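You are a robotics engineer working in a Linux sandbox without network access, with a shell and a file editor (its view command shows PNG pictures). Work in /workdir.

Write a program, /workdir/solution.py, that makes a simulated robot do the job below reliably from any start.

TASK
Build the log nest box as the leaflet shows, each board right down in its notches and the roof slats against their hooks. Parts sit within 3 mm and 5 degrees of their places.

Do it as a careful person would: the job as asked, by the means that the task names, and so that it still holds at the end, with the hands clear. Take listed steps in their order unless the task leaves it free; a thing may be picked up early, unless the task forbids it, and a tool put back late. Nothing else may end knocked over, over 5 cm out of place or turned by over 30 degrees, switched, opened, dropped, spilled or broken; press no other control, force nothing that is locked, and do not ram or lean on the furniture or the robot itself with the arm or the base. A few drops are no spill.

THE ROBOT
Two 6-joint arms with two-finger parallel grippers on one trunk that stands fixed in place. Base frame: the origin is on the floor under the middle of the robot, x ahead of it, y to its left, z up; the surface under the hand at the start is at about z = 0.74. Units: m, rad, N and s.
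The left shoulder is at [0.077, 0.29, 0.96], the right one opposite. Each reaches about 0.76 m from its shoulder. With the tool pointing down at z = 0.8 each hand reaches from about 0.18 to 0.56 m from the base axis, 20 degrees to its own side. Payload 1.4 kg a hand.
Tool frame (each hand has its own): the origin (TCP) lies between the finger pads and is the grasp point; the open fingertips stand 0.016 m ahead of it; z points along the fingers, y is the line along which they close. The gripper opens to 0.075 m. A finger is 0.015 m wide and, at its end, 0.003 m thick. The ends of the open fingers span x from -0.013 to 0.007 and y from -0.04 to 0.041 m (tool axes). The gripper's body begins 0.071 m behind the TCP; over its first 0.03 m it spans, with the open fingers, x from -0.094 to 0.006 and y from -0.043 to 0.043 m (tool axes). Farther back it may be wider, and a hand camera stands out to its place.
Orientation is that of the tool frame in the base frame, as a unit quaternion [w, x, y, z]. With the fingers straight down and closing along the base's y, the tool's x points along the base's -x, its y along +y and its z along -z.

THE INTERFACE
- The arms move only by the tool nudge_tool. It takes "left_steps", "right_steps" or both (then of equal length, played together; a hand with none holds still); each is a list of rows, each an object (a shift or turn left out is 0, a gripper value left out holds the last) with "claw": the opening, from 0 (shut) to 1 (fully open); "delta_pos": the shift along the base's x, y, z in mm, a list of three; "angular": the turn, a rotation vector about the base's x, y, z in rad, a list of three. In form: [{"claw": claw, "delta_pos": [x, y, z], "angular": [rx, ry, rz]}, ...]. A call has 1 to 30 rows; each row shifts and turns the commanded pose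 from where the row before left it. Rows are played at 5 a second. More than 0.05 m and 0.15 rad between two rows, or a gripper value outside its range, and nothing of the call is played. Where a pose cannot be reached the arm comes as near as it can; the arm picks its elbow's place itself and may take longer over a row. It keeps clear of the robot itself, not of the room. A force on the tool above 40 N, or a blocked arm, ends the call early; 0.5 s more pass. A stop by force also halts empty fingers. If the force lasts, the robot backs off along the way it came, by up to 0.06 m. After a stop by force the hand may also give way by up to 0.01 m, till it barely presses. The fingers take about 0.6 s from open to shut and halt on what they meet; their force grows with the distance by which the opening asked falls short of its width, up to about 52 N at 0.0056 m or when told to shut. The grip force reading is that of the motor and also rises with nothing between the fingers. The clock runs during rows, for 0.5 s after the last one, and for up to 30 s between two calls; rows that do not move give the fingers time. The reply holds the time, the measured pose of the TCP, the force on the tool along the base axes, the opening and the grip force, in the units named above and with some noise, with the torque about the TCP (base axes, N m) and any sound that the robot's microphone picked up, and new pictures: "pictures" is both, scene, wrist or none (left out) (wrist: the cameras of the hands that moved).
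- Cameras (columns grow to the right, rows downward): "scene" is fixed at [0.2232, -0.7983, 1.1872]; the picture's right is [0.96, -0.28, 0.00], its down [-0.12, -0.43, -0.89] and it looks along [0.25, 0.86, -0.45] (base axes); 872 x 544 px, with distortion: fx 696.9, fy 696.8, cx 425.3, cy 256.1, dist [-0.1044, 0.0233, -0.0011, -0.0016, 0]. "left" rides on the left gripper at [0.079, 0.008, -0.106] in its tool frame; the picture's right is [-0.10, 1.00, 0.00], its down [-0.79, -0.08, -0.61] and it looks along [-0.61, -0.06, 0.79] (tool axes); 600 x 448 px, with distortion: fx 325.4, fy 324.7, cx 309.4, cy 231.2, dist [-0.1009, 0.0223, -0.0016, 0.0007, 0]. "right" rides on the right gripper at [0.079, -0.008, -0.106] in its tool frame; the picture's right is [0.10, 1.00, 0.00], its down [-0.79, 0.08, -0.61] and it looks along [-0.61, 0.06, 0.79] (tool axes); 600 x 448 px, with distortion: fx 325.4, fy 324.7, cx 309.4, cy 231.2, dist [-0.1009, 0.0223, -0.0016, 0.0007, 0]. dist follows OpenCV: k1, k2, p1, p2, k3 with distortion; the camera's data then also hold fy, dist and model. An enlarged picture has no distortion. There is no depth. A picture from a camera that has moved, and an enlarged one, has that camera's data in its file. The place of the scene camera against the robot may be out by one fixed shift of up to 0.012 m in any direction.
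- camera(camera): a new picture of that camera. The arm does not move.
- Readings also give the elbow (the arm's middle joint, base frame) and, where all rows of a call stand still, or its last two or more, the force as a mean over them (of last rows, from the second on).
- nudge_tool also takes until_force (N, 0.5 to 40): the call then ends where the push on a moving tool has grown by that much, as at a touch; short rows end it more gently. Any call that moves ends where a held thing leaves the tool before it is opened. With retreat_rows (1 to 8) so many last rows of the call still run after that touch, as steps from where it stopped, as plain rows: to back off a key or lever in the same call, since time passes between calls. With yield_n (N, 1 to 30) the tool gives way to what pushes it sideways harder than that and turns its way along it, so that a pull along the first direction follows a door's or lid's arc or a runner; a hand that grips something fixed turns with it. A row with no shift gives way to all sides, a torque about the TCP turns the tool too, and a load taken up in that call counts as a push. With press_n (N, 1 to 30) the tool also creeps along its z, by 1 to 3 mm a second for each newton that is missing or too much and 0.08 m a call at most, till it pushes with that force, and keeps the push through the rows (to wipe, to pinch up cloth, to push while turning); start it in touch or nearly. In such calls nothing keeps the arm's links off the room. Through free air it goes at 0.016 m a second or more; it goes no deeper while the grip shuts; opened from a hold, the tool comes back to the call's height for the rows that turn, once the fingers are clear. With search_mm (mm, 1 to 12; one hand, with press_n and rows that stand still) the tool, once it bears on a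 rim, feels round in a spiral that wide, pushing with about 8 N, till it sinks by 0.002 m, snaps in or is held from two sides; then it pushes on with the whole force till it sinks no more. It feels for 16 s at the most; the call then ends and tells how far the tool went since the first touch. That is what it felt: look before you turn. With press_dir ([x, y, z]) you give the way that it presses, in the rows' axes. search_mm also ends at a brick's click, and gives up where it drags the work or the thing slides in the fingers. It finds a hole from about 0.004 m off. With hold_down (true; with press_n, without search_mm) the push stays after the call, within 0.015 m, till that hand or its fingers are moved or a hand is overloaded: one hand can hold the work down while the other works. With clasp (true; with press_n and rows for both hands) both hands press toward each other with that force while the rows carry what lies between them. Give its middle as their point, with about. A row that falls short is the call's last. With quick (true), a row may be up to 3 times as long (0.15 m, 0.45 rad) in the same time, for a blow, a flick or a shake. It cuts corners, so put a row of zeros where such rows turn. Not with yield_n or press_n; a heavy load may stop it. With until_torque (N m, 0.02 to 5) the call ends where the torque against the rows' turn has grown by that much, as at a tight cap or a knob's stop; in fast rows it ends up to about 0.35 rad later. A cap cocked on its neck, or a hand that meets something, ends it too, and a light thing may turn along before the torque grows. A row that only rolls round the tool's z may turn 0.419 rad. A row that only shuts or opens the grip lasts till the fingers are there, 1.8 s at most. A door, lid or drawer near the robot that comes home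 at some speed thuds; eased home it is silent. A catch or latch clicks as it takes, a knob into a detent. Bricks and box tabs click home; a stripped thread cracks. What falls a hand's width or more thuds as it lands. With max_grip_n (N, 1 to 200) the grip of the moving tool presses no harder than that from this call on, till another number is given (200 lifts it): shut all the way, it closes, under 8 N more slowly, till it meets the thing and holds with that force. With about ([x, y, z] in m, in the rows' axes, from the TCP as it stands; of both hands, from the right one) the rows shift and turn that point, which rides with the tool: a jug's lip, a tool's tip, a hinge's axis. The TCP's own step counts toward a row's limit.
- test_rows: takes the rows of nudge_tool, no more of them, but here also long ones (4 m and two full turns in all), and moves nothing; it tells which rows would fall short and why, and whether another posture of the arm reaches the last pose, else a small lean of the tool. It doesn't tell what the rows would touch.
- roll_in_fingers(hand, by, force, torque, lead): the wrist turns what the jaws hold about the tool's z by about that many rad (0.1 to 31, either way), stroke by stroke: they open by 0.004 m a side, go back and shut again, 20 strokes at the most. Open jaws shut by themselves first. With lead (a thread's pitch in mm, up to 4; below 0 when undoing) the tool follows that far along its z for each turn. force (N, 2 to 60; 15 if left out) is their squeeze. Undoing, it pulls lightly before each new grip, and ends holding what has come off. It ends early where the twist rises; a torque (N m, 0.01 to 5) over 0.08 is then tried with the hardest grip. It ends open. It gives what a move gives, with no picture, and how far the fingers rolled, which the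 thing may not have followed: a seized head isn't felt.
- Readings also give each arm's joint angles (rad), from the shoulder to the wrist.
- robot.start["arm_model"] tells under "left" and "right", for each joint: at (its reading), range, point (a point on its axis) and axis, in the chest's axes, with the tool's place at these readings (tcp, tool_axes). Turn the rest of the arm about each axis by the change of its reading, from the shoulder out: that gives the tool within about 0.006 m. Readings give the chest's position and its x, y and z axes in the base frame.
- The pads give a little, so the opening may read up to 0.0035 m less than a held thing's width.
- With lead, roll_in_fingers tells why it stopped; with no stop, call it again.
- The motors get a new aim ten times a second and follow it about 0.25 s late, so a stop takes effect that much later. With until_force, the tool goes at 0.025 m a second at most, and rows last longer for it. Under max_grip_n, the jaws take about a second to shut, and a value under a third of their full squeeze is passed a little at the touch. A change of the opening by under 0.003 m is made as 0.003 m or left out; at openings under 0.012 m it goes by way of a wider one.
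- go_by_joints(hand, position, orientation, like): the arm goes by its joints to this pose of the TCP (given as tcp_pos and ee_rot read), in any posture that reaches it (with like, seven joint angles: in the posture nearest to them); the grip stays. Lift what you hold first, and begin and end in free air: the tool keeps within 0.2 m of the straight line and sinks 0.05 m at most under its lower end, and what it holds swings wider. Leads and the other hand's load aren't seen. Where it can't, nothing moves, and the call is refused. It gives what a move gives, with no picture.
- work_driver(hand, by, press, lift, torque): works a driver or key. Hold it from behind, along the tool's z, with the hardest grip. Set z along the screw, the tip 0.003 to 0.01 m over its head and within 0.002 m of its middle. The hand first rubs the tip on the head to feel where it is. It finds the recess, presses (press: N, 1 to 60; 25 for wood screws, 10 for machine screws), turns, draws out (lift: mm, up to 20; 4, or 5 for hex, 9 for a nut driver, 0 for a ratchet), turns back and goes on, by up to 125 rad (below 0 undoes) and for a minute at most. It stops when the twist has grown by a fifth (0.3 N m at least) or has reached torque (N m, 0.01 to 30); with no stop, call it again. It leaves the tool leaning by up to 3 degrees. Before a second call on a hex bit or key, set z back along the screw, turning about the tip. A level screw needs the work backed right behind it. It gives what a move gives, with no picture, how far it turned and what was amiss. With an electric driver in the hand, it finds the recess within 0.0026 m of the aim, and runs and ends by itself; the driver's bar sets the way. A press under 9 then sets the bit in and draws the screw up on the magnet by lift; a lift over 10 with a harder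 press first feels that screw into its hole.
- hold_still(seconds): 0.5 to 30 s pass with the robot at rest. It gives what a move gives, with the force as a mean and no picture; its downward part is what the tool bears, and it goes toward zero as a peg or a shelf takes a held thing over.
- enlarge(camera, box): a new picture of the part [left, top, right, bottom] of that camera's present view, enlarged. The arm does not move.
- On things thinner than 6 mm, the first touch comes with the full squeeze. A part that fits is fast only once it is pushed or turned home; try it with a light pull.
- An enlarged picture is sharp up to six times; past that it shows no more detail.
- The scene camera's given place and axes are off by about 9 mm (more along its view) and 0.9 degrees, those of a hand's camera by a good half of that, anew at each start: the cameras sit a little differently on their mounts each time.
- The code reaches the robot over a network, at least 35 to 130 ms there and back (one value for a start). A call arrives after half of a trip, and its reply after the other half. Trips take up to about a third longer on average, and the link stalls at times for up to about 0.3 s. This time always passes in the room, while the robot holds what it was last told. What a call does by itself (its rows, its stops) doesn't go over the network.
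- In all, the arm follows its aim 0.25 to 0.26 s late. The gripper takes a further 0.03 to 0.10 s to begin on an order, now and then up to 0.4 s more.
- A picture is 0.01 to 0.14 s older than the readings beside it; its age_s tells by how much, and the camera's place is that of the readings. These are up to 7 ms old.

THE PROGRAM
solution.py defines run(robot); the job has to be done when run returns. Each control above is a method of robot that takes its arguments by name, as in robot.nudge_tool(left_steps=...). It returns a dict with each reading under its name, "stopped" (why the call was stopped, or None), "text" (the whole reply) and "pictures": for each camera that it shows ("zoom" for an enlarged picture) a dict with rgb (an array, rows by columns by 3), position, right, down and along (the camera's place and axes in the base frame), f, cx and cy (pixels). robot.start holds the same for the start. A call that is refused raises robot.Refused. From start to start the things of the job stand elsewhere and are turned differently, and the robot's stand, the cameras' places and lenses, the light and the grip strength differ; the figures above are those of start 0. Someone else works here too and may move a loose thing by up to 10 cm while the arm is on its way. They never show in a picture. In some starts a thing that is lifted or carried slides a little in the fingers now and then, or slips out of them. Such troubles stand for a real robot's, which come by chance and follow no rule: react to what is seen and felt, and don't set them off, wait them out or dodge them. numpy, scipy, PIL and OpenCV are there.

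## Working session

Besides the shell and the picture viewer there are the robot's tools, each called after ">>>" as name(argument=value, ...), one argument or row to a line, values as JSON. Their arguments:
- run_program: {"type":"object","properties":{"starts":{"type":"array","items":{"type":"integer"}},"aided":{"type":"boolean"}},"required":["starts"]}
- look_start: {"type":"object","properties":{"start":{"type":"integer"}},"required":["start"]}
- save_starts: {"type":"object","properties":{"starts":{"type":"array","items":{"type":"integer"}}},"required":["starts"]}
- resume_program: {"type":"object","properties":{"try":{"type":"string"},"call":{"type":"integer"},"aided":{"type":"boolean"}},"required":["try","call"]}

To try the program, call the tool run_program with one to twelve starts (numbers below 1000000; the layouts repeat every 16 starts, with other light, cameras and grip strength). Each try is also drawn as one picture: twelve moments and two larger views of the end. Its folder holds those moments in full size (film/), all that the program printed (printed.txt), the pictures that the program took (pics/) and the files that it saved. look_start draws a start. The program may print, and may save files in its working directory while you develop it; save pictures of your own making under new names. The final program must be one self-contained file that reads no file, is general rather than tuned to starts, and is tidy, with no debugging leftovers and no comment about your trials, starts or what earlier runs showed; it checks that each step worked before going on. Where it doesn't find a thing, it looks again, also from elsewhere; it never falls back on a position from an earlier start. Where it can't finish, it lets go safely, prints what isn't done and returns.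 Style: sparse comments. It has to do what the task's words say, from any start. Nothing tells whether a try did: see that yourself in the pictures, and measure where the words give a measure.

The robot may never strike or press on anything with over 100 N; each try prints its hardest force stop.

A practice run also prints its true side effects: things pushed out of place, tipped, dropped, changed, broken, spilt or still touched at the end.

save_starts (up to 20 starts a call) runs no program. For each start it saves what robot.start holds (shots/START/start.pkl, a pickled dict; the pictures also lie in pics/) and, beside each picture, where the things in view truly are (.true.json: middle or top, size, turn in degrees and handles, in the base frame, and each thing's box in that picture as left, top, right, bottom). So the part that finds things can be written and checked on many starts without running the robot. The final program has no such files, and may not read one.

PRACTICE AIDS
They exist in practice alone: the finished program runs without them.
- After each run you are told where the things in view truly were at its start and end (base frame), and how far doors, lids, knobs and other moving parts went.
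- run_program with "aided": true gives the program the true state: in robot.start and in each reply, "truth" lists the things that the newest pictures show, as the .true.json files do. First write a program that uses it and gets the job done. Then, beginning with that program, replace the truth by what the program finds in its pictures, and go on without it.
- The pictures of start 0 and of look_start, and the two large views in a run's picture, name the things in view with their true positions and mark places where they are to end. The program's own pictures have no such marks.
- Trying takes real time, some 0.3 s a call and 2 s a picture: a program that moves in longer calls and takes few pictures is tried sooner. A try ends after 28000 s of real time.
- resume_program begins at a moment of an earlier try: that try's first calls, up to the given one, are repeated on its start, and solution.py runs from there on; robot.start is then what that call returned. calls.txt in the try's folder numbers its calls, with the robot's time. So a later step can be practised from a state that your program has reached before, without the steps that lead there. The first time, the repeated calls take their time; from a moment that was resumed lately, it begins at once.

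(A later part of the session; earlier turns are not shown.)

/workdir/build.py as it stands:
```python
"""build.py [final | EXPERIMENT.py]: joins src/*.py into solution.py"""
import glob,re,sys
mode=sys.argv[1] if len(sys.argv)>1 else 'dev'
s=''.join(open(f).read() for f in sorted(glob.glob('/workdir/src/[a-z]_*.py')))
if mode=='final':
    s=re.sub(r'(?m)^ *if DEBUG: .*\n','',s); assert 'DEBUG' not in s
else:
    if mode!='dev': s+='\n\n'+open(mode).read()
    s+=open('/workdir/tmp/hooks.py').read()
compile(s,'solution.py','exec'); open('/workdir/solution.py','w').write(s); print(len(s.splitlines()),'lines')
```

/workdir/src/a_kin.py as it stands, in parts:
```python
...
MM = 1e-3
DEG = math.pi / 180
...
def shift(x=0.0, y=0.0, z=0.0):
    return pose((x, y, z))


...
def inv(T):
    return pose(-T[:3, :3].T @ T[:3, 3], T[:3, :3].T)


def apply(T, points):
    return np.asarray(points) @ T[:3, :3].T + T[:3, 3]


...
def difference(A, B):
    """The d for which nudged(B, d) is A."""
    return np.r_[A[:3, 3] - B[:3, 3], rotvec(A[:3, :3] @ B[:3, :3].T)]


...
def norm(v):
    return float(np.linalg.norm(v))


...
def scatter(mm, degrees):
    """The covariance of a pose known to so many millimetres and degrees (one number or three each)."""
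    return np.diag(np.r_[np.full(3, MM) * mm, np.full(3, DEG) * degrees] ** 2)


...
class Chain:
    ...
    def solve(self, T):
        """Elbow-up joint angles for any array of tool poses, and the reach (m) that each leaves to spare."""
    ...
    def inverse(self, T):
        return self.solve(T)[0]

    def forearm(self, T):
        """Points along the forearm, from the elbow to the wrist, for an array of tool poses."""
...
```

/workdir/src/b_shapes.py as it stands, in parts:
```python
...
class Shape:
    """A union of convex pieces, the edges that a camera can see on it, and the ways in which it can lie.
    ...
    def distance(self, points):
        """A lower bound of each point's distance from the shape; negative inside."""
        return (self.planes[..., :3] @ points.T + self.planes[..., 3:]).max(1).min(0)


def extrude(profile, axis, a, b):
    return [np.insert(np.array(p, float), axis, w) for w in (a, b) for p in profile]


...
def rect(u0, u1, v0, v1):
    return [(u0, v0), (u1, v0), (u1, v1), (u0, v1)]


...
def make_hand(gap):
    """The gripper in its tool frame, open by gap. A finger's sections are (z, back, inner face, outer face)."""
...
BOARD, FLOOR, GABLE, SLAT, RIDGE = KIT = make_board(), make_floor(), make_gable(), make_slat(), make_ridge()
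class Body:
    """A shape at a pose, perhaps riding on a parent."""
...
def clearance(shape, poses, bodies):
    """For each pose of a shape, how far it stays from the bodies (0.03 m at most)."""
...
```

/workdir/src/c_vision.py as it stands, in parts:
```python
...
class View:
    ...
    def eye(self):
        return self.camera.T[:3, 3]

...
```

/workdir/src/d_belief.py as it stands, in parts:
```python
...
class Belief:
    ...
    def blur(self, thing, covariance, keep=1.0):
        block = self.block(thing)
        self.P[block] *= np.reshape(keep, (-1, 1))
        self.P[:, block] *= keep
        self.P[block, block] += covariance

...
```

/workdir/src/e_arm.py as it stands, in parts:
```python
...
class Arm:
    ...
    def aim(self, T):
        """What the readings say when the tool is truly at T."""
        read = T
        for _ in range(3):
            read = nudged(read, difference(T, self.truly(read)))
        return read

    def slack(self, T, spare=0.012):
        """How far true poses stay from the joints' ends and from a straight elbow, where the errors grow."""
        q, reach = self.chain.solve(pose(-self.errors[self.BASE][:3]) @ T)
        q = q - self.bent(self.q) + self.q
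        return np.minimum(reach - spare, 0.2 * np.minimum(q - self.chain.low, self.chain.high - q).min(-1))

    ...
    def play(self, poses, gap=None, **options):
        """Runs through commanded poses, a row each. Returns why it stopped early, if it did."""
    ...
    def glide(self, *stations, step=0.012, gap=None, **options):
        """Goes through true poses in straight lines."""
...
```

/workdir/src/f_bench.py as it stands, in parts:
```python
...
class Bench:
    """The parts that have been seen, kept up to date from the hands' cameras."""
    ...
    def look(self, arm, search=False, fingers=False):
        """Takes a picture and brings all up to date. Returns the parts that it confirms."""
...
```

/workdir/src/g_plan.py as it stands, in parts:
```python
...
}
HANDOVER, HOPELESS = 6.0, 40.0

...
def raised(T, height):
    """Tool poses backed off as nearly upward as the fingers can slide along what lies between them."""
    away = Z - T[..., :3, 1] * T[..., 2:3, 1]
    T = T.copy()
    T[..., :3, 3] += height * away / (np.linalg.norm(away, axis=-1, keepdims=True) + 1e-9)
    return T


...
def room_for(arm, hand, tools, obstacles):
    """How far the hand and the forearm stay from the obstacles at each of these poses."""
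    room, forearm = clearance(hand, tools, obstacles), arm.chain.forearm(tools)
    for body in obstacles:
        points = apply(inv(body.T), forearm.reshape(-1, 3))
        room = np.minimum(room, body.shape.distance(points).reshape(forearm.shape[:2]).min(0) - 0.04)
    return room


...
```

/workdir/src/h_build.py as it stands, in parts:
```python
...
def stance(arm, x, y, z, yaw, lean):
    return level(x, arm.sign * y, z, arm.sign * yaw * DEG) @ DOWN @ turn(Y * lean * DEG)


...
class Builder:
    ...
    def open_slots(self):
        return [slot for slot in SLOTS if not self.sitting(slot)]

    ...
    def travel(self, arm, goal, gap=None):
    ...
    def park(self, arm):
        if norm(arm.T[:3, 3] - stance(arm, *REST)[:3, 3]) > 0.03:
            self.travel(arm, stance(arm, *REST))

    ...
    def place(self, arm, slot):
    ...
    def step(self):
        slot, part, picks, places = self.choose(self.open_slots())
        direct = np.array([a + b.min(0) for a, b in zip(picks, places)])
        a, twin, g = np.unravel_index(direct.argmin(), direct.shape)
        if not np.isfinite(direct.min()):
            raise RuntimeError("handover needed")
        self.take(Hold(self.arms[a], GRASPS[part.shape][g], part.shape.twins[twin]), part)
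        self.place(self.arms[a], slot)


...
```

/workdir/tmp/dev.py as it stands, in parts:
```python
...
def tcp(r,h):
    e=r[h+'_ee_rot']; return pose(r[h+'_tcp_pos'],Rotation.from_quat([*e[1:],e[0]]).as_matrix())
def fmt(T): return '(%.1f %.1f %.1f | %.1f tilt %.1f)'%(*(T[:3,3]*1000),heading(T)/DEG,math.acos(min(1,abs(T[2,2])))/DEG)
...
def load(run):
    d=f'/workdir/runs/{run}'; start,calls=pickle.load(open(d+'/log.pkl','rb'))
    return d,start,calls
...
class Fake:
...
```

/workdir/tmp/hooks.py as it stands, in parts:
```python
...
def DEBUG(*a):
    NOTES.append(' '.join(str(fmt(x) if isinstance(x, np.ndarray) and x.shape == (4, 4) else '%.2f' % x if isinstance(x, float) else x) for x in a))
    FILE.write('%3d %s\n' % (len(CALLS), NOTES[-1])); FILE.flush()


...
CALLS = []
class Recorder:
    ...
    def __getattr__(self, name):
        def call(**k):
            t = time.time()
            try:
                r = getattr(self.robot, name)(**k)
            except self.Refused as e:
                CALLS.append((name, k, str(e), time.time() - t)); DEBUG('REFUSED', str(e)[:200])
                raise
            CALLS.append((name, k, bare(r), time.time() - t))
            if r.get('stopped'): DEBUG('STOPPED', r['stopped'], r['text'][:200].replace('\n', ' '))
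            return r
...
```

```bash
cd /workdir && cat > tmp/calls.py <<'EOF'
exec(open('/workdir/tmp/dev.py').read())
d,start,calls=load(sys.argv[1])
for i in range(int(sys.argv[2]),int(sys.argv[3])):
    n,k,r,t=calls[i]
    if n=='enlarge': print(i,'pic',k['camera']); continue
    if isinstance(r,str): print(i,r); continue
    side='left' if 'left_steps' in k else 'right'; rows=k[side+'_steps']
    print(i,side,len(rows),np.sum([x['delta_pos'] for x in rows],0),fmt(tcp(r,side)),'%.1f'%(r[side+'_finger_gap']*1000),r[side+'_force'],'t=%.1f'%r['clock'],r['stopped'] or '', r['text'][:int(sys.argv[4])] if len(sys.argv)>4 else '')
EOF
python tmp/calls.py 012_start23 117 119 900; python tmp/calls.py 012_start0 36 57; cat tmp/t16.py
```

```text
117 left 5 [  0.25   1.43 -45.88] (286.6 234.6 801.5 | 176.6 tilt 24.4) 34.3 [0.1, -0.8, 1.1] t=157.8  clock: 157.8
left_tcp_pos: [0.2866, 0.2346, 0.8015]
left_ee_rot: [0.211, 0.028, 0.977, 0.0]
left_force: [0.1, -0.8, 1.1]
left_torque: [0.03, -0.03, 0.02]
left_finger_gap: 0.0343
left_grip_force: 0.1
left_joint angles: [0.321, -0.047, 0.0, 2.679, 0.099, 1.689, 0.239]
left_elbow: [0.0672, 0.2981, 1.2241]
left hand out of reach, approached as far as the arm can: row 4 (row 4: the arm would meet the robot's body; short by 0.003 m and 0.0 rad)
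right_tcp_pos: [0.2144, -0.5087, 0.9697]
right_ee_rot: [0.018, 0.383, 0.923, -0.028]
right_force: [-0.7, 0.3, 0.2]
right_torque: [0.0, 0.01, 0.02]
right_finger_gap: 0.075
right_grip_force: 0.0
right_joint angles: [-0.895, 0.063, 0.0, 1.794, 1.225, 1.602, -0.108]
right_elbow: [0.083, -0.328, 1.223]
left joints allow a turn about the tool's z of: [2.443, -1.92]
chest position: [-0.0, -0.0002, 0.96]
chest axes: [[1.0, 0.0, 0.0], [0.0, 1.0, 0.0], [0.0, 0.0,
118 left 2 [ -0.92   1.2  -14.34] (286.6 234.6 801.5 | 176.6 tilt 24.3) 34.3 [-0.4, -0.9, 0.0] t=158.7  clock: 158.7
left_tcp_pos: [0.2866, 0.2346, 0.8015]
left_ee_rot: [0.21, 0.028, 0.977, 0.0]
left_force: [-0.4, -0.9, 0.0]
left_torque: [0.01, 0.03, 0.04]
left_finger_gap: 0.0343
left_grip_force: 0.1
left_joint angles: [0.321, -0.047, 0.0, 2.679, 0.099, 1.689, 0.239]
left_elbow: [0.0672, 0.2981, 1.2241]
left hand out of reach, approached as far as the arm can: row 1 (row 1: the arm would meet the robot's body; short by 0.008 m and 0.0 rad)
right_tcp_pos: [0.2144, -0.5087, 0.9697]
right_ee_rot: [0.018, 0.383, 0.923, -0.028]
right_force: [0.6, 0.9, -1.2]
right_torque: [0.02, -0.02, 0.04]
right_finger_gap: 0.075
right_grip_force: 0.1
right_joint angles: [-0.895, 0.063, 0.0, 1.794, 1.225, 1.602, -0.108]
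right_elbow: [0.083, -0.328, 1.223]
left joints allow a turn about the tool's z of: [2.443, -1.92]
chest position: [-0.0, -0.0002, 0.96]
chest axes: [[1.0, 0.0, 0.0], [0.0, 1.0, 0.0], [0.0, 0.0
36 left 5 [  0.72   1.12 -45.81] (426.3 184.0 788.5 | -177.5 tilt 13.5) 35.0 [-2.9, 0.2, 1.4] t=64.9  
37 left 1 [0. 0. 0.] (425.4 183.7 787.4 | -177.6 tilt 13.2) 11.4 [-1.0, -0.2, 0.2] t=65.9  
38 left 4 [-0.07  0.21 45.18] (422.8 185.9 826.3 | -177.6 tilt 12.3) 11.4 [-1.5, -0.9, -1.7] t=67.2  
39 left 10 [ -45.73 -201.02   22.07] (379.1 -13.8 855.2 | 172.4 tilt 12.8) 11.4 [-0.1, 2.1, 0.5] t=69.9  
40 pic left
41 left 2 [ -2.31  -0.85 -20.77] (377.8 -14.0 834.6 | 172.2 tilt 12.5) 11.4 [-6.1, 4.5, -0.6] t=71.3  
42 pic left
43 left 1 [-0.59 -0.39 -0.1 ] (377.1 -14.7 834.6 | 172.0 tilt 12.4) 11.4 [-1.0, 1.1, -0.4] t=72.2  
44 left 1 [-0.06 -1.49 -1.37] (377.1 -15.6 832.7 | 172.0 tilt 12.2) 11.4 [-1.3, 1.7, -0.8] t=73.0  
45 left 1 [ 0.03 -0.92 -0.34] (376.7 -16.3 831.8 | 171.9 tilt 12.2) 11.4 [-1.0, 0.9, -0.7] t=73.8  
46 left 1 [ 0.1  -0.68  0.2 ] (377.3 -17.8 831.2 | 172.0 tilt 12.7) 11.4 [-3.8, 4.0, 0.0] t=74.5  
47 left 4 [ -0.15  -0.81 -29.05] (378.8 -18.1 814.8 | 172.2 tilt 12.9) 11.4 [-5.7, 3.3, 5.4] t=75.9  
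48 pic left
49 left 3 [ 0.76  1.47 28.46] (376.8 -17.9 824.1 | 171.9 tilt 12.3) 11.4 [4.7, -4.9, -2.5] t=77.3  
50 pic left
51 left 1 [-0.4  -0.66  2.05] (376.5 -17.4 825.4 | 172.1 tilt 12.2) 11.4 [-0.3, 0.1, -1.1] t=78.4  
52 left 1 [0.53 0.06 4.5 ] (376.8 -17.7 831.8 | 172.0 tilt 12.7) 11.4 [-0.2, -0.2, -1.3] t=79.1  
53 left 1 [0.11 0.03 0.99] (377.2 -17.5 833.6 | 172.0 tilt 12.7) 11.4 [-0.5, 0.1, -1.5] t=79.9  
54 left 4 [  0.05  -0.64 -29.11] (380.4 -21.4 826.1 | 172.0 tilt 14.3) 11.4 [4.8, -2.6, 7.1] t=81.3  
55 pic left
56 left 3 [-1.08  0.01 27.28] (375.6 -17.7 828.7 | 171.7 tilt 12.9) 11.4 [-1.7, 1.7, -2.2] t=82.7  
exec(open('/workdir/tmp/dev.py').read())
def truth(n):
    T={}
    for c in ('scene','left','right'):
        for t in json.load(open(f'shots/{n%16}/pics/000_{c}.true.json'))['things']: T[tuple(t['centre'])]=t
    return list(T.values())
def replay(run,verbose=False,pics=()):
    global DEBUG
    d,start,calls=load(run);r=Fake(start);B=Bench(r);ims=[];k=0;t0=time.time()
    log=[];DEBUG=show if verbose else lambda *a:log.append(a)
    for i,c in enumerate(calls):
        if c[0]=='nudge_tool':
            arm=B.arms['right_steps' in c[1]];arm.sense(arm.reading(c[2]))
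        else:
            arm=B.arms[c[1]['camera']=='right'];r.pic=picture(d,calls,i);t=time.time()
            v=B.look(arm,k>1 or run[:3]=='006' and k>0,True)
            if verbose: print('==',k,arm.side,'%.1fs'%(time.time()-t),len(B.parts))
            if k in pics: ims.append(draw(v,B.parts,1.5))
            k+=1
    TT=truth(int(run.split('start')[1]));out=[]
    for p in B.parts:
        t=min(TT,key=lambda t:norm(np.array(t['centre'][:2])-p.T[:2,3]));e=(p.T[:2,3]-t['centre'][:2])*1000
        if norm(e)<20 and p.shape.name.split()[-1] in t['name'] and abs(p.T[2,2])>.99: out.append(e)
        else: show('   ',p.shape.name,p.T)
    print(run,[sum(p.shape is s for p in B.parts) for s in KIT],'err',np.mean(out,0),np.std(out,0),'lost',sum(l[0]=='lost' for l in log),'%.0fs'%(time.time()-t0))
    if ims: mont(ims,2)
    return B,log
if __name__=='__main__':
  if len(sys.argv)>1 and sys.argv[1][0]=='0': replay(sys.argv[1],sys.argv[2]=='v',[int(a) for a in sys.argv[3:]])
  else:
    R=['008_start%d'%n for n in (17,18,19,22,23,25,27,28)]+['007_start0']+['006_start%d'%n for n in (4,5,8,10,13,15)]
    for run in R[int(sys.argv[1])::2]: B,log=replay(run)
```

```bash
cd /workdir && cat > tmp/exp8.py <<'EOF'
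def run(robot):
    J=Builder(robot); L,R=J.arms
    J.park(R); out=[]
    for y,z,yaw,lean in itertools.product((-.12,0,.12,.22,.3,.42),(.775,.85,.95),(-80,-40,0,50),(-35,-18,0,20)):
        A=stance(L,.37 if y>.1 else .33,y,z,yaw,lean)
        if L.chain.solve(A)[1]<.004 or L.slack(A,0)<0: continue
        d=difference(A,L.command)
        rows=[{'delta_pos':(d[:3]/MM).tolist(),'angular':d[3:].tolist()}]+[{'delta_pos':[-10,0,0]}]*22
        r=robot.test_rows(left_steps=rows); out.append((A,y,z,yaw,lean,r['text']))
    pickle.dump(out,open('body.pkl','wb'))
EOF
python build.py tmp/exp8.py
```

```text
1545 lines
```

>>> run_program(
  starts=[0],
)

```text
start 0: the program ran to its end; ended at 17 s after 254 calls; force stops 0; side effects: none; picture: runs/013_start0/film.png
truly, at the start (base frame, m): nest box floor middle [0.393, 0.032, 0.767], turned -26.0 degrees; notched wall board middle [0.27, 0.191, 0.77], turned 0.0 degrees; notched wall board middle [0.442, 0.19, 0.77], turned 0.0 degrees; notched wall board middle [0.27, 0.236, 0.77], turned 0.0 degrees; notched wall board middle [0.442, 0.235, 0.77], turned 0.0 degrees; notched wall board middle [0.27, 0.281, 0.77], turned 0.0 degrees; notched wall board middle [0.442, 0.28, 0.77], turned 0.0 degrees; notched wall board middle [0.27, 0.326, 0.77], turned 0.0 degrees; notched wall board middle [0.442, 0.325, 0.77], turned 0.0 degrees; notched wall board middle [0.27, 0.371, 0.77], turned 0.0 degrees; notched wall board middle [0.442, 0.37, 0.77], turned 0.0 degrees; entrance gable middle [0.272, -0.329, 0.781], turned 0.0 degrees; plain gable middle [0.44, -0.33, 0.781], turned 0.0 degrees; green roof slat middle [0.271, -0.159, 0.757], turned -90.0 degrees; green roof slat middle [0.441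, -0.16, 0.757], turned -90.0 degrees; green roof slat middle [0.271, -0.239, 0.757], turned -90.0 degrees
truly, at the end (base frame, m): nest box floor middle [0.393, 0.032, 0.767], turned -26.0 degrees; notched wall board middle [0.27, 0.191, 0.77], turned 0.0 degrees; notched wall board middle [0.442, 0.19, 0.77], turned 0.0 degrees; notched wall board middle [0.27, 0.236, 0.77], turned 0.0 degrees; notched wall board middle [0.442, 0.235, 0.77], turned 0.0 degrees; notched wall board middle [0.27, 0.281, 0.77], turned 0.0 degrees; notched wall board middle [0.442, 0.28, 0.77], turned 0.0 degrees; notched wall board middle [0.27, 0.326, 0.77], turned 0.0 degrees; notched wall board middle [0.442, 0.325, 0.77], turned 0.0 degrees; notched wall board middle [0.27, 0.371, 0.77], turned 0.0 degrees; notched wall board middle [0.442, 0.37, 0.77], turned 0.0 degrees; entrance gable middle [0.272, -0.329, 0.781], turned 0.0 degrees; plain gable middle [0.44, -0.33, 0.781], turned 0.0 degrees; green roof slat middle [0.271, -0.159, 0.757], turned -90.0 degrees; green roof slat middle [0.441, -0.16, 0.757], turned -90.0 degrees; green roof slat middle [0.271, -0.239, 0.757], turned -90.0 degrees
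calls 254, real 62 s, in calls 62 s
```

```bash
cd /workdir && cat > tmp/t35.py <<'EOF'
exec(open('/workdir/tmp/dev.py').read())
import re
d,start,calls=load('013_start0');B=Bench(Fake(start));L,R=B.arms
out=pickle.load(open(d+'/body.pkl','rb'))
print(out[5][-1][:700]); rows=[]
for A,y,z,yaw,lean,t in out:
    m=re.search(r'row (\d+)[^:]*: ([^;]*);',t)
    if not m: rows.append(None); continue
    k=int(m[1]); T=shift(-.01*(k-1))@A; q=L.chain.inverse(T); w=apply(T,L.chain.wrist_in_tool)
    rows.append((m[2],k,y,z,yaw,lean,T,q,w))
print(collections.Counter(r and r[0] for r in rows))
b=[r for r in rows if r and 'body' in r[0]]
for r in b[::3]: print(r[1:6],'x=%.2f'%r[6][0,3],r[7][1:5],r[8],'%.3f'%np.hypot(r[8][0]-.06,r[8][1]-.3))
EOF
python tmp/t35.py
```

```text
left hand would fall short: row 5, 6, 7, 8, 9, 10, 11, 12, 13, 14, 15, 16, 17, 18, 19, 20, 21, 22, 23 (row 5: the arm would meet the robot's body; short by 0.006 m and 0.0 rad; no clear posture reaches the last pose from here)
Counter({"the arm would meet the robot's body": 188, None: 47, 'joint 6 at its end (1 is at the shoulder)': 13, 'joint 4 at its end (1 is at the shoulder)': 4, 'joint 4, 6 at its end (1 is at the shoulder)': 1})
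(11, -0.12, 0.775, -80, -35) x=0.23 [ 0.62  1.97 -0.04  1.43] [ 0.22 -0.06  0.94] 0.395
(8, -0.12, 0.775, -40, -18) x=0.26 [0.83 1.48 0.54 1.7 ] [ 0.25 -0.11  0.95] 0.456
(18, -0.12, 0.775, 0, 0) x=0.16 [0.86 1.43 0.85 1.57] [ 0.2  -0.12  0.94] 0.444
(14, -0.12, 0.775, 50, 20) x=0.20 [0.75 1.77 0.5  1.24] [ 0.26 -0.04  0.92] 0.400
(14, -0.12, 0.85, -40, -35) x=0.20 [0.45 1.86 0.31 1.92] [ 0.15 -0.08  1.01] 0.393
(17, -0.12, 0.85, 0, -18) x=0.17 [0.67 1.42 0.97 1.88] [ 0.16 -0.12  1.02] 0.432
(11, 0, 0.775, -80, -35) x=0.23 [ 0.34  2.45 -0.22  1.34] [0.22 0.06 0.94] 0.290
(12, 0, 0.775, -80, 20) x=0.22 [0.97 1.34 1.16 1.65] [ 0.24 -0.1   0.92] 0.434
(14, 0, 0.775, -40, 0) x=0.20 [0.63 1.86 0.65 1.57] [ 0.23 -0.03  0.94] 0.371
(5, 0, 0.775, 0, -18) x=0.29 [0.58 1.93 0.45 1.82] [0.28 0.   0.95] 0.372
(7, 0, 0.775, 50, -35) x=0.27 [0.75 1.68 0.99 2.12] [ 0.23 -0.05  0.94] 0.386
(14, 0, 0.775, 50, 20) x=0.20 [0.5  2.23 0.36 1.23] [0.26 0.08 0.92] 0.303
(14, 0, 0.85, -80, 0) x=0.20 [0.49 1.74 0.91 1.57] [ 0.21 -0.04  1.02] 0.374
(15, 0, 0.85, -40, 0) x=0.19 [0.46 1.78 0.9  1.57] [ 0.22 -0.03  1.02] 0.367
(18, 0, 0.85, 0, 0) x=0.16 [0.35 1.95 0.84 1.57] [0.2  0.   1.02] 0.333
(15, 0, 0.85, 50, 0) x=0.19 [0.27 2.06 0.82 1.57] [0.22 0.03 1.02] 0.310
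(23, 0, 0.95, 0, -18) x=0.11 [0.11 1.81 1.18 1.88] [0.1  0.   1.12] 0.303
(16, 0.12, 0.775, -80, 0) x=0.22 [0.37 2.3  0.47 1.57] [0.23 0.08 0.94] 0.279
(12, 0.12, 0.775, -40, -18) x=0.26 [0.24 2.48 0.11 1.58] [0.25 0.13 0.95] 0.260
(7, 0.12, 0.775, 0, -35) x=0.31 [ 0.27  2.53 -0.14  1.98] [0.25 0.12 0.94] 0.262
(22, 0.12, 0.775, 0, 20) x=0.16 [0.48 2.29 0.64 1.34] [0.26 0.12 0.92] 0.268
(17, 0.12, 0.775, 50, 0) x=0.21 [0.23 2.51 0.4  1.57] [0.24 0.15 0.94] 0.231
(18, 0.12, 0.85, -80, -18) x=0.20 [-0.14  2.49  0.52  1.42] [0.2  0.13 1.02] 0.220
(18, 0.12, 0.85, -40, -35) x=0.20 [-0.42  2.76  0.21  1.73] [0.15 0.16 1.01] 0.170
(19, 0.12, 0.85, -40, 20) x=0.19 [0.44 1.95 1.1  1.51] [0.27 0.06 0.99] 0.318
(22, 0.12, 0.85, 0, 0) x=0.16 [-0.01  2.38  0.77  1.57] [0.2  0.12 1.02] 0.230
(19, 0.12, 0.85, 50, 0) x=0.19 [-0.07  2.44  0.78  1.57] [0.22 0.15 1.02] 0.216
(16, 0.22, 0.775, -80, -18) x=0.22 [-0.03  2.78  0.21  1.31] [0.22 0.23 0.95] 0.173
(11, 0.22, 0.775, -40, -35) x=0.27 [-0.02  2.93 -0.33  1.32] [0.22 0.26 0.94] 0.170
(19, 0.22, 0.775, -40, 20) x=0.19 [0.46 2.34 0.69 1.6 ] [0.27 0.16 0.92] 0.250
(20, 0.22, 0.775, 0, 0) x=0.18 [0.07 2.7  0.36 1.57] [0.22 0.22 0.94] 0.182
(13, 0.22, 0.775, 50, -18) x=0.25 [0.1  2.64 0.32 1.87] [0.24 0.21 0.95] 0.204
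(18, 0.22, 0.85, -80, -35) x=0.20 [-0.54  2.77  0.68  1.  ] [0.19 0.28 1.01] 0.131
(18, 0.22, 0.85, -80, 20) x=0.20 [0.16 2.33 0.95 1.75] [0.22 0.12 0.99] 0.236
(19, 0.22, 0.85, -40, 0) x=0.19 [-0.15  2.5   0.79  1.57] [0.22 0.19 1.02] 0.196
(21, 0.22, 0.85, 0, -18) x=0.17 [-0.59  2.75  0.74  1.76] [0.16 0.22 1.02] 0.128
(18, 0.22, 0.85, 50, -35) x=0.20 [-0.25  2.6   0.92  2.17] [0.16 0.17 1.01] 0.162
(19, 0.22, 0.85, 50, 20) x=0.19 [-0.02  2.52  0.87  1.3 ] [0.25 0.3  0.99] 0.193
(15, 0.3, 0.775, -80, -35) x=0.23 [0.09 2.72 0.45 0.97] [0.22 0.36 0.94] 0.170
(16, 0.3, 0.775, -80, 20) x=0.22 [0.31 2.59 0.47 1.84] [0.24 0.2  0.92] 0.202
(18, 0.3, 0.775, -40, 0) x=0.20 [0.05 2.73 0.36 1.57] [0.23 0.27 0.94] 0.176
(9, 0.3, 0.775, 0, -18) x=0.29 [0.12 2.64 0.07 1.57] [0.28 0.3  0.95] 0.220
(11, 0.3, 0.775, 50, -35) x=0.27 [0.03 2.81 0.01 2.12] [0.23 0.25 0.94] 0.178
(18, 0.3, 0.775, 50, 20) x=0.20 [0.37 2.5  0.58 1.4 ] [0.26 0.38 0.92] 0.217
(18, 0.3, 0.85, -80, 0) x=0.20 [-0.34  2.64  0.84  1.57] [0.21 0.26 1.02] 0.154
(19, 0.3, 0.85, -40, -18) x=0.19 [-0.62  2.76  0.77  1.36] [0.18 0.31 1.02] 0.123
(13, 0.3, 0.85, 0, -35) x=0.25 [-0.68  2.87  0.34  1.57] [0.19 0.3  1.01] 0.131
(20, 0.3, 0.85, 0, 20) x=0.18 [0.11 2.39 0.99 1.57] [0.28 0.3  0.99] 0.218
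(19, 0.3, 0.85, 50, 0) x=0.19 [-0.3   2.62  0.83  1.57] [0.22 0.33 1.02] 0.162
(21, 0.3, 0.95, -80, 0) x=0.17 [-0.59  2.36  1.37  1.57] [0.18 0.26 1.12] 0.125
(23, 0.3, 0.95, -40, -18) x=0.15 [-0.85  2.42  1.34  1.35] [0.14 0.31 1.12] 0.083
(17, 0.3, 0.95, 0, -18) x=0.21 [-0.62  2.36  1.09  1.57] [0.2  0.3  1.12] 0.140
(22, 0.3, 0.95, 50, -18) x=0.16 [-0.79  2.41  1.34  1.82] [0.15 0.29 1.12] 0.094
(16, 0.42, 0.775, -80, 0) x=0.22 [0.08 2.7  0.36 1.57] [0.23 0.38 0.94] 0.184
(16, 0.42, 0.775, -40, -18) x=0.22 [0.09 2.65 0.34 1.26] [0.21 0.43 0.95] 0.198
(7, 0.42, 0.775, 0, -35) x=0.31 [ 0.17  2.7  -0.26  1.26] [0.25 0.42 0.94] 0.225
(22, 0.42, 0.775, 0, 20) x=0.16 [0.4  2.44 0.61 1.75] [0.26 0.42 0.92] 0.232
(20, 0.42, 0.775, 50, 0) x=0.18 [0.17 2.58 0.39 1.57] [0.21 0.45 0.94] 0.214
(18, 0.42, 0.85, -40, -35) x=0.20 [-0.15  2.53  0.87  0.97] [0.15 0.46 1.01] 0.184
(19, 0.42, 0.85, -40, 20) x=0.19 [0.05 2.45 0.85 1.86] [0.27 0.36 0.99] 0.213
(22, 0.42, 0.85, 0, 0) x=0.16 [-0.19  2.53  0.79  1.57] [0.2  0.42 1.02] 0.187
(17, 0.42, 0.85, 50, -18) x=0.21 [-0.32  2.62  0.53  1.63] [0.2  0.41 1.02] 0.183
(17, 0.42, 0.95, 50, -35) x=0.21 [-0.74  2.48  0.81  1.73] [0.17 0.37 1.11] 0.134
```

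```bash
cd /workdir && cat >> tmp/t35.py <<'EOF'
print('-----')
H=make_hand(75);res=[]
for x0 in np.arange(.15,.215,.01):
  for z0 in np.arange(.79,.87,.01):
    box=Shape('b',BOARD.shades.T,[extrude(rect(-300,x0*1000,-500,500),2,500,z0*1000)]);e=[]
    for r in b:
        if r[4]==-80 and r[5]==-35 or r[3]>.9: continue
        c=clearance(H,np.array([shift(s)@r[6] for s in np.arange(-.08,.081,.01)]),[Body(box,np.eye(4))]) if 0 else [box.distance(apply(shift(s)@r[6],H.skin)).min() for s in np.arange(-.08,.081,.01)]
        e.append(np.sum(np.array(c)<0)-9)
    res.append((np.std(e),x0,z0,np.mean(e),np.min(e),np.percentile(e,5),np.max(e)))
for r in sorted(res)[:8]: print(np.array(r))
for r in b:
    if r[3]>.9: print(r[1:6],'x=%.2f'%r[6][0,3],r[7][1:4],apply(r[6],H.skin)[:,0].min().round(3))
EOF
OMP_NUM_THREADS=1 python tmp/t35.py | sed -n '/-----/,$p'
```

```text
-----
[ 1.66  0.21  0.86  5.08 -4.    3.85  8.  ]
[ 1.74  0.21  0.84  4.84 -4.    3.    8.  ]
[ 1.75  0.2   0.86  4.12 -5.    2.85  8.  ]
[ 1.77  0.21  0.85  4.87 -4.    3.    8.  ]
[ 1.78  0.19  0.86  3.13 -6.    1.85  8.  ]
[ 1.79  0.15  0.86 -0.85 -9.   -2.15  5.  ]
[ 1.82  0.16  0.86  0.15 -9.   -1.15  6.  ]
[ 1.82  0.17  0.86  1.15 -8.   -0.15  7.  ]
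(21, 0, 0.95, 0, -35) x=0.13 [0.11 1.85 1.16] -0.042
(23, 0, 0.95, 0, -18) x=0.11 [0.11 1.81 1.18] -0.038
(17, 0.22, 0.95, -40, -35) x=0.21 [-0.85  2.5   0.9 ] 0.059
(20, 0.22, 0.95, -40, -18) x=0.18 [-0.65  2.37  1.11] 0.048
(21, 0.3, 0.95, -80, -18) x=0.17 [-0.67  2.37  1.42] 0.102
(21, 0.3, 0.95, -80, 0) x=0.17 [-0.59  2.36  1.37] 0.107
(22, 0.3, 0.95, -80, 20) x=0.16 [-0.38  2.36  1.43] 0.101
(22, 0.3, 0.95, -40, -35) x=0.16 [-0.92  2.47  1.41] 0.009
(23, 0.3, 0.95, -40, -18) x=0.15 [-0.85  2.42  1.34] 0.018
(23, 0.3, 0.95, -40, 0) x=0.15 [-0.58  2.35  1.37] 0.048
(12, 0.3, 0.95, 0, -35) x=0.26 [-0.72  2.48  0.77] 0.088
(17, 0.3, 0.95, 0, -18) x=0.21 [-0.62  2.36  1.09] 0.062
(23, 0.3, 0.95, 0, 0) x=0.15 [-0.55  2.34  1.35] 0.042
(21, 0.3, 0.95, 50, -35) x=0.17 [-0.81  2.45  1.41] 0.037
(22, 0.3, 0.95, 50, -18) x=0.16 [-0.79  2.41  1.34] 0.042
(22, 0.3, 0.95, 50, 0) x=0.16 [-0.56  2.34  1.36] 0.068
(23, 0.3, 0.95, 50, 20) x=0.15 [-0.28  2.3   1.44] 0.082
(22, 0.42, 0.95, -80, 20) x=0.16 [-0.62  2.47  1.28] 0.101
(17, 0.42, 0.95, 50, -35) x=0.21 [-0.74  2.48  0.81] 0.077
(23, 0.42, 0.95, 50, -18) x=0.15 [-0.62  2.36  1.09] 0.032
```

```bash
cd /workdir && sed -i '/^print(.-----.)/,$d' tmp/t35.py && cat >> tmp/t35.py <<'EOF'
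print('-----')
G=collections.defaultdict(list)
for r in b:
    if r[3]<.9: G[r[3],r[5],r[4]].append((r[2],r[6]))
for k in sorted(G):
    T=max((t for y,t in G[k]),key=lambda t:t[0,3]); print(k,[round(t[0,3]*100) for y,t in G[k]],'cam',apply(T,[.079,0,-.106])[[0,2]]*1000,'back',apply(T,[-.094,0,-.08])[[0,2]]*1000)
EOF
OMP_NUM_THREADS=1 python tmp/t35.py | sed -n '/-----/,$p'
```

```text
-----
(0.775, -35, -80) [23, 23, 23, 23, 23] cam [208.21 816.52] back [235.4  894.45]
(0.775, -35, -40) [27, 27, 27, 27, 27, 23] cam [173.85 816.52] back [293.83 894.45]
(0.775, -35, 0) [31, 31, 31, 31, 31, 31] cam [184.49 816.52] back [341.11 894.45]
(0.775, -35, 50) [27, 27, 27, 27, 27] cam [189.32 816.52] back [290.   894.45]
(0.775, -18, -80) [22, 22, 22, 22, 22] cam [201.27 851.4 ] back [231.23 880.13]
(0.775, -18, -40) [26, 26, 26, 26, 26, 22] cam [177.35 851.4 ] back [309.55 880.13]
(0.775, -18, 0) [29, 29, 29, 29, 29, 29] cam [182.11 851.4 ] back [354.68 880.13]
(0.775, -18, 50) [25, 25, 25, 25, 25, 25] cam [180.65 851.4 ] back [291.57 880.13]
(0.775, 0, -80) [22, 22, 22, 22, 22] cam [206.28 881.  ] back [236.32 855.  ]
(0.775, 0, -40) [20, 20, 20, 20, 20] cam [139.48 881.  ] back [272.01 855.  ]
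(0.775, 0, 0) [16, 16, 16, 18, 20, 16] cam [121. 881.] back [294. 855.]
(0.775, 0, 50) [21, 21, 21, 21, 21, 18] cam [159.22 881.  ] back [270.42 855.  ]
(0.775, 20, -80) [22, 22, 22, 22, 22] cam [213.4  901.63] back [240.09 818.03]
(0.775, 20, -40) [19, 19, 19, 19, 19] cam [160.9  901.63] back [278.63 818.03]
(0.775, 20, 0) [16, 16, 16, 16, 16] cam [122.02 901.63] back [275.69 818.03]
(0.775, 20, 50) [20, 20, 20, 20, 20] cam [175.59 901.63] back [274.37 818.03]
(0.85, -35, -80) [20, 20, 20, 20, 20] cam [178.21 891.52] back [205.4  969.45]
(0.85, -35, -40) [20, 20, 20, 21, 20, 20] cam [113.85 891.52] back [233.83 969.45]
(0.85, -35, 0) [17, 17, 17, 23, 25, 17] cam [124.49 891.52] back [281.11 969.45]
(0.85, -35, 50) [20, 20, 21] cam [129.32 891.52] back [230.   969.45]
(0.85, -18, -80) [20, 20, 20, 20, 20] cam [181.27 926.4 ] back [211.23 955.13]
(0.85, -18, -40) [19, 19, 19, 21, 19, 19] cam [127.35 926.4 ] back [259.55 955.13]
(0.85, -18, 0) [17, 17, 17, 17, 25, 16] cam [142.11 926.4 ] back [314.68 955.13]
(0.85, -18, 50) [20, 20, 20, 20, 21] cam [140.65 926.4 ] back [251.57 955.13]
(0.85, 0, -80) [20, 20, 20, 20, 20] cam [186.28 956.  ] back [216.32 930.  ]
(0.85, 0, -40) [19, 19, 19, 19, 19] cam [129.48 956.  ] back [262.01 930.  ]
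(0.85, 0, 0) [16, 16, 16, 22, 16] cam [141. 956.] back [314. 930.]
(0.85, 0, 50) [19, 19, 19, 19, 19, 17] cam [139.22 956.  ] back [250.42 930.  ]
(0.85, 20, -80) [20, 20, 20, 20] cam [193.4  976.63] back [220.09 893.03]
(0.85, 20, -40) [19, 19, 19, 19] cam [160.9  976.63] back [278.63 893.03]
(0.85, 20, 0) [17, 17, 17, 18, 17] cam [142.02 976.63] back [295.69 893.03]
(0.85, 20, 50) [20, 20, 19, 19, 19] cam [175.59 976.63] back [274.37 893.03]
```

```bash
cd /workdir && python - <<'EOF'
s=open('src/g_plan.py').read()
s=s.replace('HANDOVER, HOPELESS','TRUNK = Body(Shape("trunk", BOARD.shades.T, [extrude(rect(-200, 160, -480, 480), 2, 600, 868)]), np.eye(4))\nHANDOVER, HOPELESS')
s=s.replace('''    room, forearm = clearance(hand, tools, obstacles), arm.chain.forearm(tools)''','''    room, forearm = clearance(hand, tools, obstacles + [TRUNK]), arm.chain.forearm(tools)''')
open('src/g_plan.py','w').write(s)
s=open('src/e_arm.py').read()
s=s.replace('''        """How far true poses stay from the joints' ends and from a straight elbow, where the errors grow."""''','''        """How far true poses stay from the joints' ends, from the shoulder, and from a straight elbow."""''')
s=s.replace('''        return np.minimum(reach - spare, 0.2 * np.minimum(q - self.chain.low, self.chain.high - q).min(-1))''','''        out = np.linalg.norm((T @ np.r_[self.chain.wrist_in_tool, 1])[..., :2] - self.chain.point[0, :2], axis=-1)
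        return np.min([reach - spare, out - 0.17, 0.2 * np.minimum(q - self.chain.low, self.chain.high - q).min(-1)], 0)''')
open('src/e_arm.py','w').write(s)
s=open('src/h_build.py').read()
s=s.replace("        self.place(self.arms[a], slot)\n","        self.place(self.arms[a], slot)\n")
open('src/h_build.py','w').write(s)
s=open('tmp/hooks.py').read()
s=s.replace("            if r.get('stopped'):","            if name == 'nudge_tool' and 'out of reach' in r['text']: DEBUG('REACH', r['text'].split('out of reach')[1][35:130].split('\\n')[0])\n            if r.get('stopped'):")
open('tmp/hooks.py','w').write(s)
EOF
cat > tmp/exp9.py <<'EOF'
plain_place=Builder.place
def trials(self,arm,slot):
    part,floor=arm.held,self.floor
    tools=floor.T@slot.local@part.shape.twins@inv(part.local)
    twin=part.shape.twins[np.argmax(arm.slack(tools)-(tools[:,2,2]>-.4))]
    tool=lambda h,x=0,y=0: raised(floor.T@slot.local@shift(x*MM,y*MM)@twin@inv(part.local),h*MM)
    def err():
        e=difference(inv(floor.T@slot.local@twin)@part.T,np.eye(4)); return np.r_[e[:3]/MM,e[3:]/DEG]
    if len(self.open_slots()) in (17,15):
        self.travel(arm,tool(45)); self.look(arm)
        for x,y in ((0,0),(3,0),(0,-3),(-3,3),(-4.5,0),(0,4.5)):
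            for how in 'PWS':
                arm.trim=np.zeros(6); F=floor.T.copy()
                arm.glide(tool(26,x,y),step=.008); e0=err()
                if how=='W':
                    arm.play([arm.aim(tool(24-1.2*k,x+r*math.cos(k*60*DEG),y+r*math.sin(k*60*DEG))) for k,r in enumerate([2]+[3.5]*17+[2,0])]+[arm.aim(tool(-3,x,y))])
                    text=''
                else:
                    arm.glide(tool(-4 if how=='P' else 4,x,y),step=.008); text=''
                    if how=='S' and err()[2]>8:
                        arm.play([arm.command]*2,press_n=6,search_mm=5,press_dir=[0,0,-1]); text=CALLS[-1][2]['text']
                        text=' | '.join(l for l in text.split('\n') if not l.startswith(('left_','right_','chest','left joints','right joints')))[:230]
                e1=err()
                self.belief.blur(part,scatter((1,.1,1),(.3,1.5,.2))); self.belief.blur(floor,scatter((2,2,0),(0,0,1)))
                self.look(arm); e2=err()
                DEBUG('TRIAL',how,(x,y),'entry',e0[:2]-[x,y],'end',e1[:3],'seen',e2[:3],e2[4],'floor',difference(floor.T,F)[:2]/MM,text)
                arm.command=arm.read; arm.glide(raised(arm.T,.03),tool(50)); arm.play([arm.command]*5); self.look(arm)
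    plain_place(self,arm,slot)
    if len(self.open_slots())<=14: raise RuntimeError('done')
Builder.place=trials
EOF
python build.py tmp/exp9.py
```

```text
1568 lines
```

>>> run_program(
  starts=[0,23],
)

```text
start 0: the program ran to its end; ended at 242 s after 192 calls; force stops 0; side effects: nest wall01 is still touched; picture: runs/014_start0/film.png
truly, at the start (base frame, m): nest box floor middle [0.393, 0.032, 0.767], turned -26.0 degrees; notched wall board middle [0.27, 0.191, 0.77], turned 0.0 degrees; notched wall board middle [0.442, 0.19, 0.77], turned 0.0 degrees; notched wall board middle [0.27, 0.236, 0.77], turned 0.0 degrees; notched wall board middle [0.442, 0.235, 0.77], turned 0.0 degrees; notched wall board middle [0.27, 0.281, 0.77], turned 0.0 degrees; notched wall board middle [0.442, 0.28, 0.77], turned 0.0 degrees; notched wall board middle [0.27, 0.326, 0.77], turned 0.0 degrees; notched wall board middle [0.442, 0.325, 0.77], turned 0.0 degrees; notched wall board middle [0.27, 0.371, 0.77], turned 0.0 degrees; notched wall board middle [0.442, 0.37, 0.77], turned 0.0 degrees; entrance gable middle [0.272, -0.329, 0.781], turned 0.0 degrees; plain gable middle [0.44, -0.33, 0.781], turned 0.0 degrees; green roof slat middle [0.271, -0.159, 0.757], turned -90.0 degrees; green roof slat middle [0.441, -0.16, 0.757], turned -90.0 degrees; green roof slat middle [0.271, -0.239, 0.757], turned -90.0 degrees
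truly, at the end (base frame, m): nest box floor middle [0.367, 0.066, 0.767], turned -89.0 degrees; notched wall board middle [0.27, 0.191, 0.77], turned 0.0 degrees; notched wall board middle [0.366, 0.132, 0.797], turned -1.0 degrees; notched wall board middle [0.27, 0.236, 0.77], turned 0.0 degrees; notched wall board middle [0.442, 0.235, 0.77], turned 0.0 degrees; notched wall board middle [0.27, 0.281, 0.77], turned 0.0 degrees; notched wall board middle [0.442, 0.28, 0.77], turned 0.0 degrees; notched wall board middle [0.27, 0.326, 0.77], turned 0.0 degrees; notched wall board middle [0.442, 0.325, 0.77], turned 0.0 degrees; notched wall board middle [0.27, 0.371, 0.77], turned 0.0 degrees; notched wall board middle [0.442, 0.37, 0.77], turned 0.0 degrees; entrance gable middle [0.272, -0.329, 0.781], turned 0.0 degrees; plain gable middle [0.44, -0.33, 0.781], turned 0.0 degrees; green roof slat middle [0.271, -0.159, 0.757], turned -90.0 degrees; green roof slat middle [0.441, -0.16, 0.757], turned -90.0 degrees; green roof slat middle [0.271, -0.239, 0.757], turned -90.0 degrees
the wall board would not go down
calls 192, real 638 s, in calls 600 s

start 23: the program ran to its end; ended at 242 s after 180 calls; force stops 0; side effects: nest wall01 is still touched; picture: runs/014_start23/film.png
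truly, at the start (base frame, m): nest box floor middle [0.414, 0.0, 0.767], turned 91.0 degrees; notched wall board middle [0.299, 0.153, 0.77], turned -2.0 degrees; notched wall board middle [0.471, 0.146, 0.77], turned -2.0 degrees; notched wall board middle [0.301, 0.198, 0.77], turned -2.0 degrees; notched wall board middle [0.473, 0.191, 0.77], turned -2.0 degrees; notched wall board middle [0.303, 0.243, 0.77], turned -2.0 degrees; notched wall board middle [0.475, 0.236, 0.77], turned -2.0 degrees; notched wall board middle [0.305, 0.288, 0.77], turned -2.0 degrees; notched wall board middle [0.476, 0.281, 0.77], turned -2.0 degrees; notched wall board middle [0.306, 0.333, 0.77], turned -2.0 degrees; notched wall board middle [0.478, 0.326, 0.77], turned -2.0 degrees; entrance gable middle [0.282, -0.367, 0.781], turned -2.0 degrees; plain gable middle [0.45, -0.373, 0.781], turned -2.0 degrees; green roof slat middle [0.287, -0.197, 0.757], turned -92.0 degrees; green roof slat middle [0.457, -0.204, 0.757], turned -92.0 degrees; green roof slat middle [0.284, -0.277, 0.757], turned -92.0 degrees
truly, at the end (base frame, m): nest box floor middle [0.41, -0.008, 0.767], turned 88.0 degrees; notched wall board middle [0.299, 0.153, 0.77], turned -2.0 degrees; notched wall board middle [0.408, -0.064, 0.795], turned 0.0 degrees; notched wall board middle [0.301, 0.197, 0.77], turned -2.0 degrees; notched wall board middle [0.473, 0.191, 0.77], turned -2.0 degrees; notched wall board middle [0.303, 0.242, 0.77], turned -2.0 degrees; notched wall board middle [0.475, 0.236, 0.77], turned -2.0 degrees; notched wall board middle [0.304, 0.287, 0.77], turned -2.0 degrees; notched wall board middle [0.476, 0.281, 0.77], turned -2.0 degrees; notched wall board middle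 [0.306, 0.332, 0.77], turned -2.0 degrees; notched wall board middle [0.478, 0.326, 0.77], turned -2.0 degrees; entrance gable middle [0.282, -0.367, 0.781], turned -2.0 degrees; plain gable middle [0.45, -0.373, 0.781], turned -2.0 degrees; green roof slat middle [0.287, -0.197, 0.757], turned -92.0 degrees; green roof slat middle [0.457, -0.204, 0.757], turned -92.0 degrees; green roof slat middle [0.284, -0.277, 0.757], turned -92.0 degrees
the wall board would not go down
calls 180, real 668 s, in calls 635 s
```

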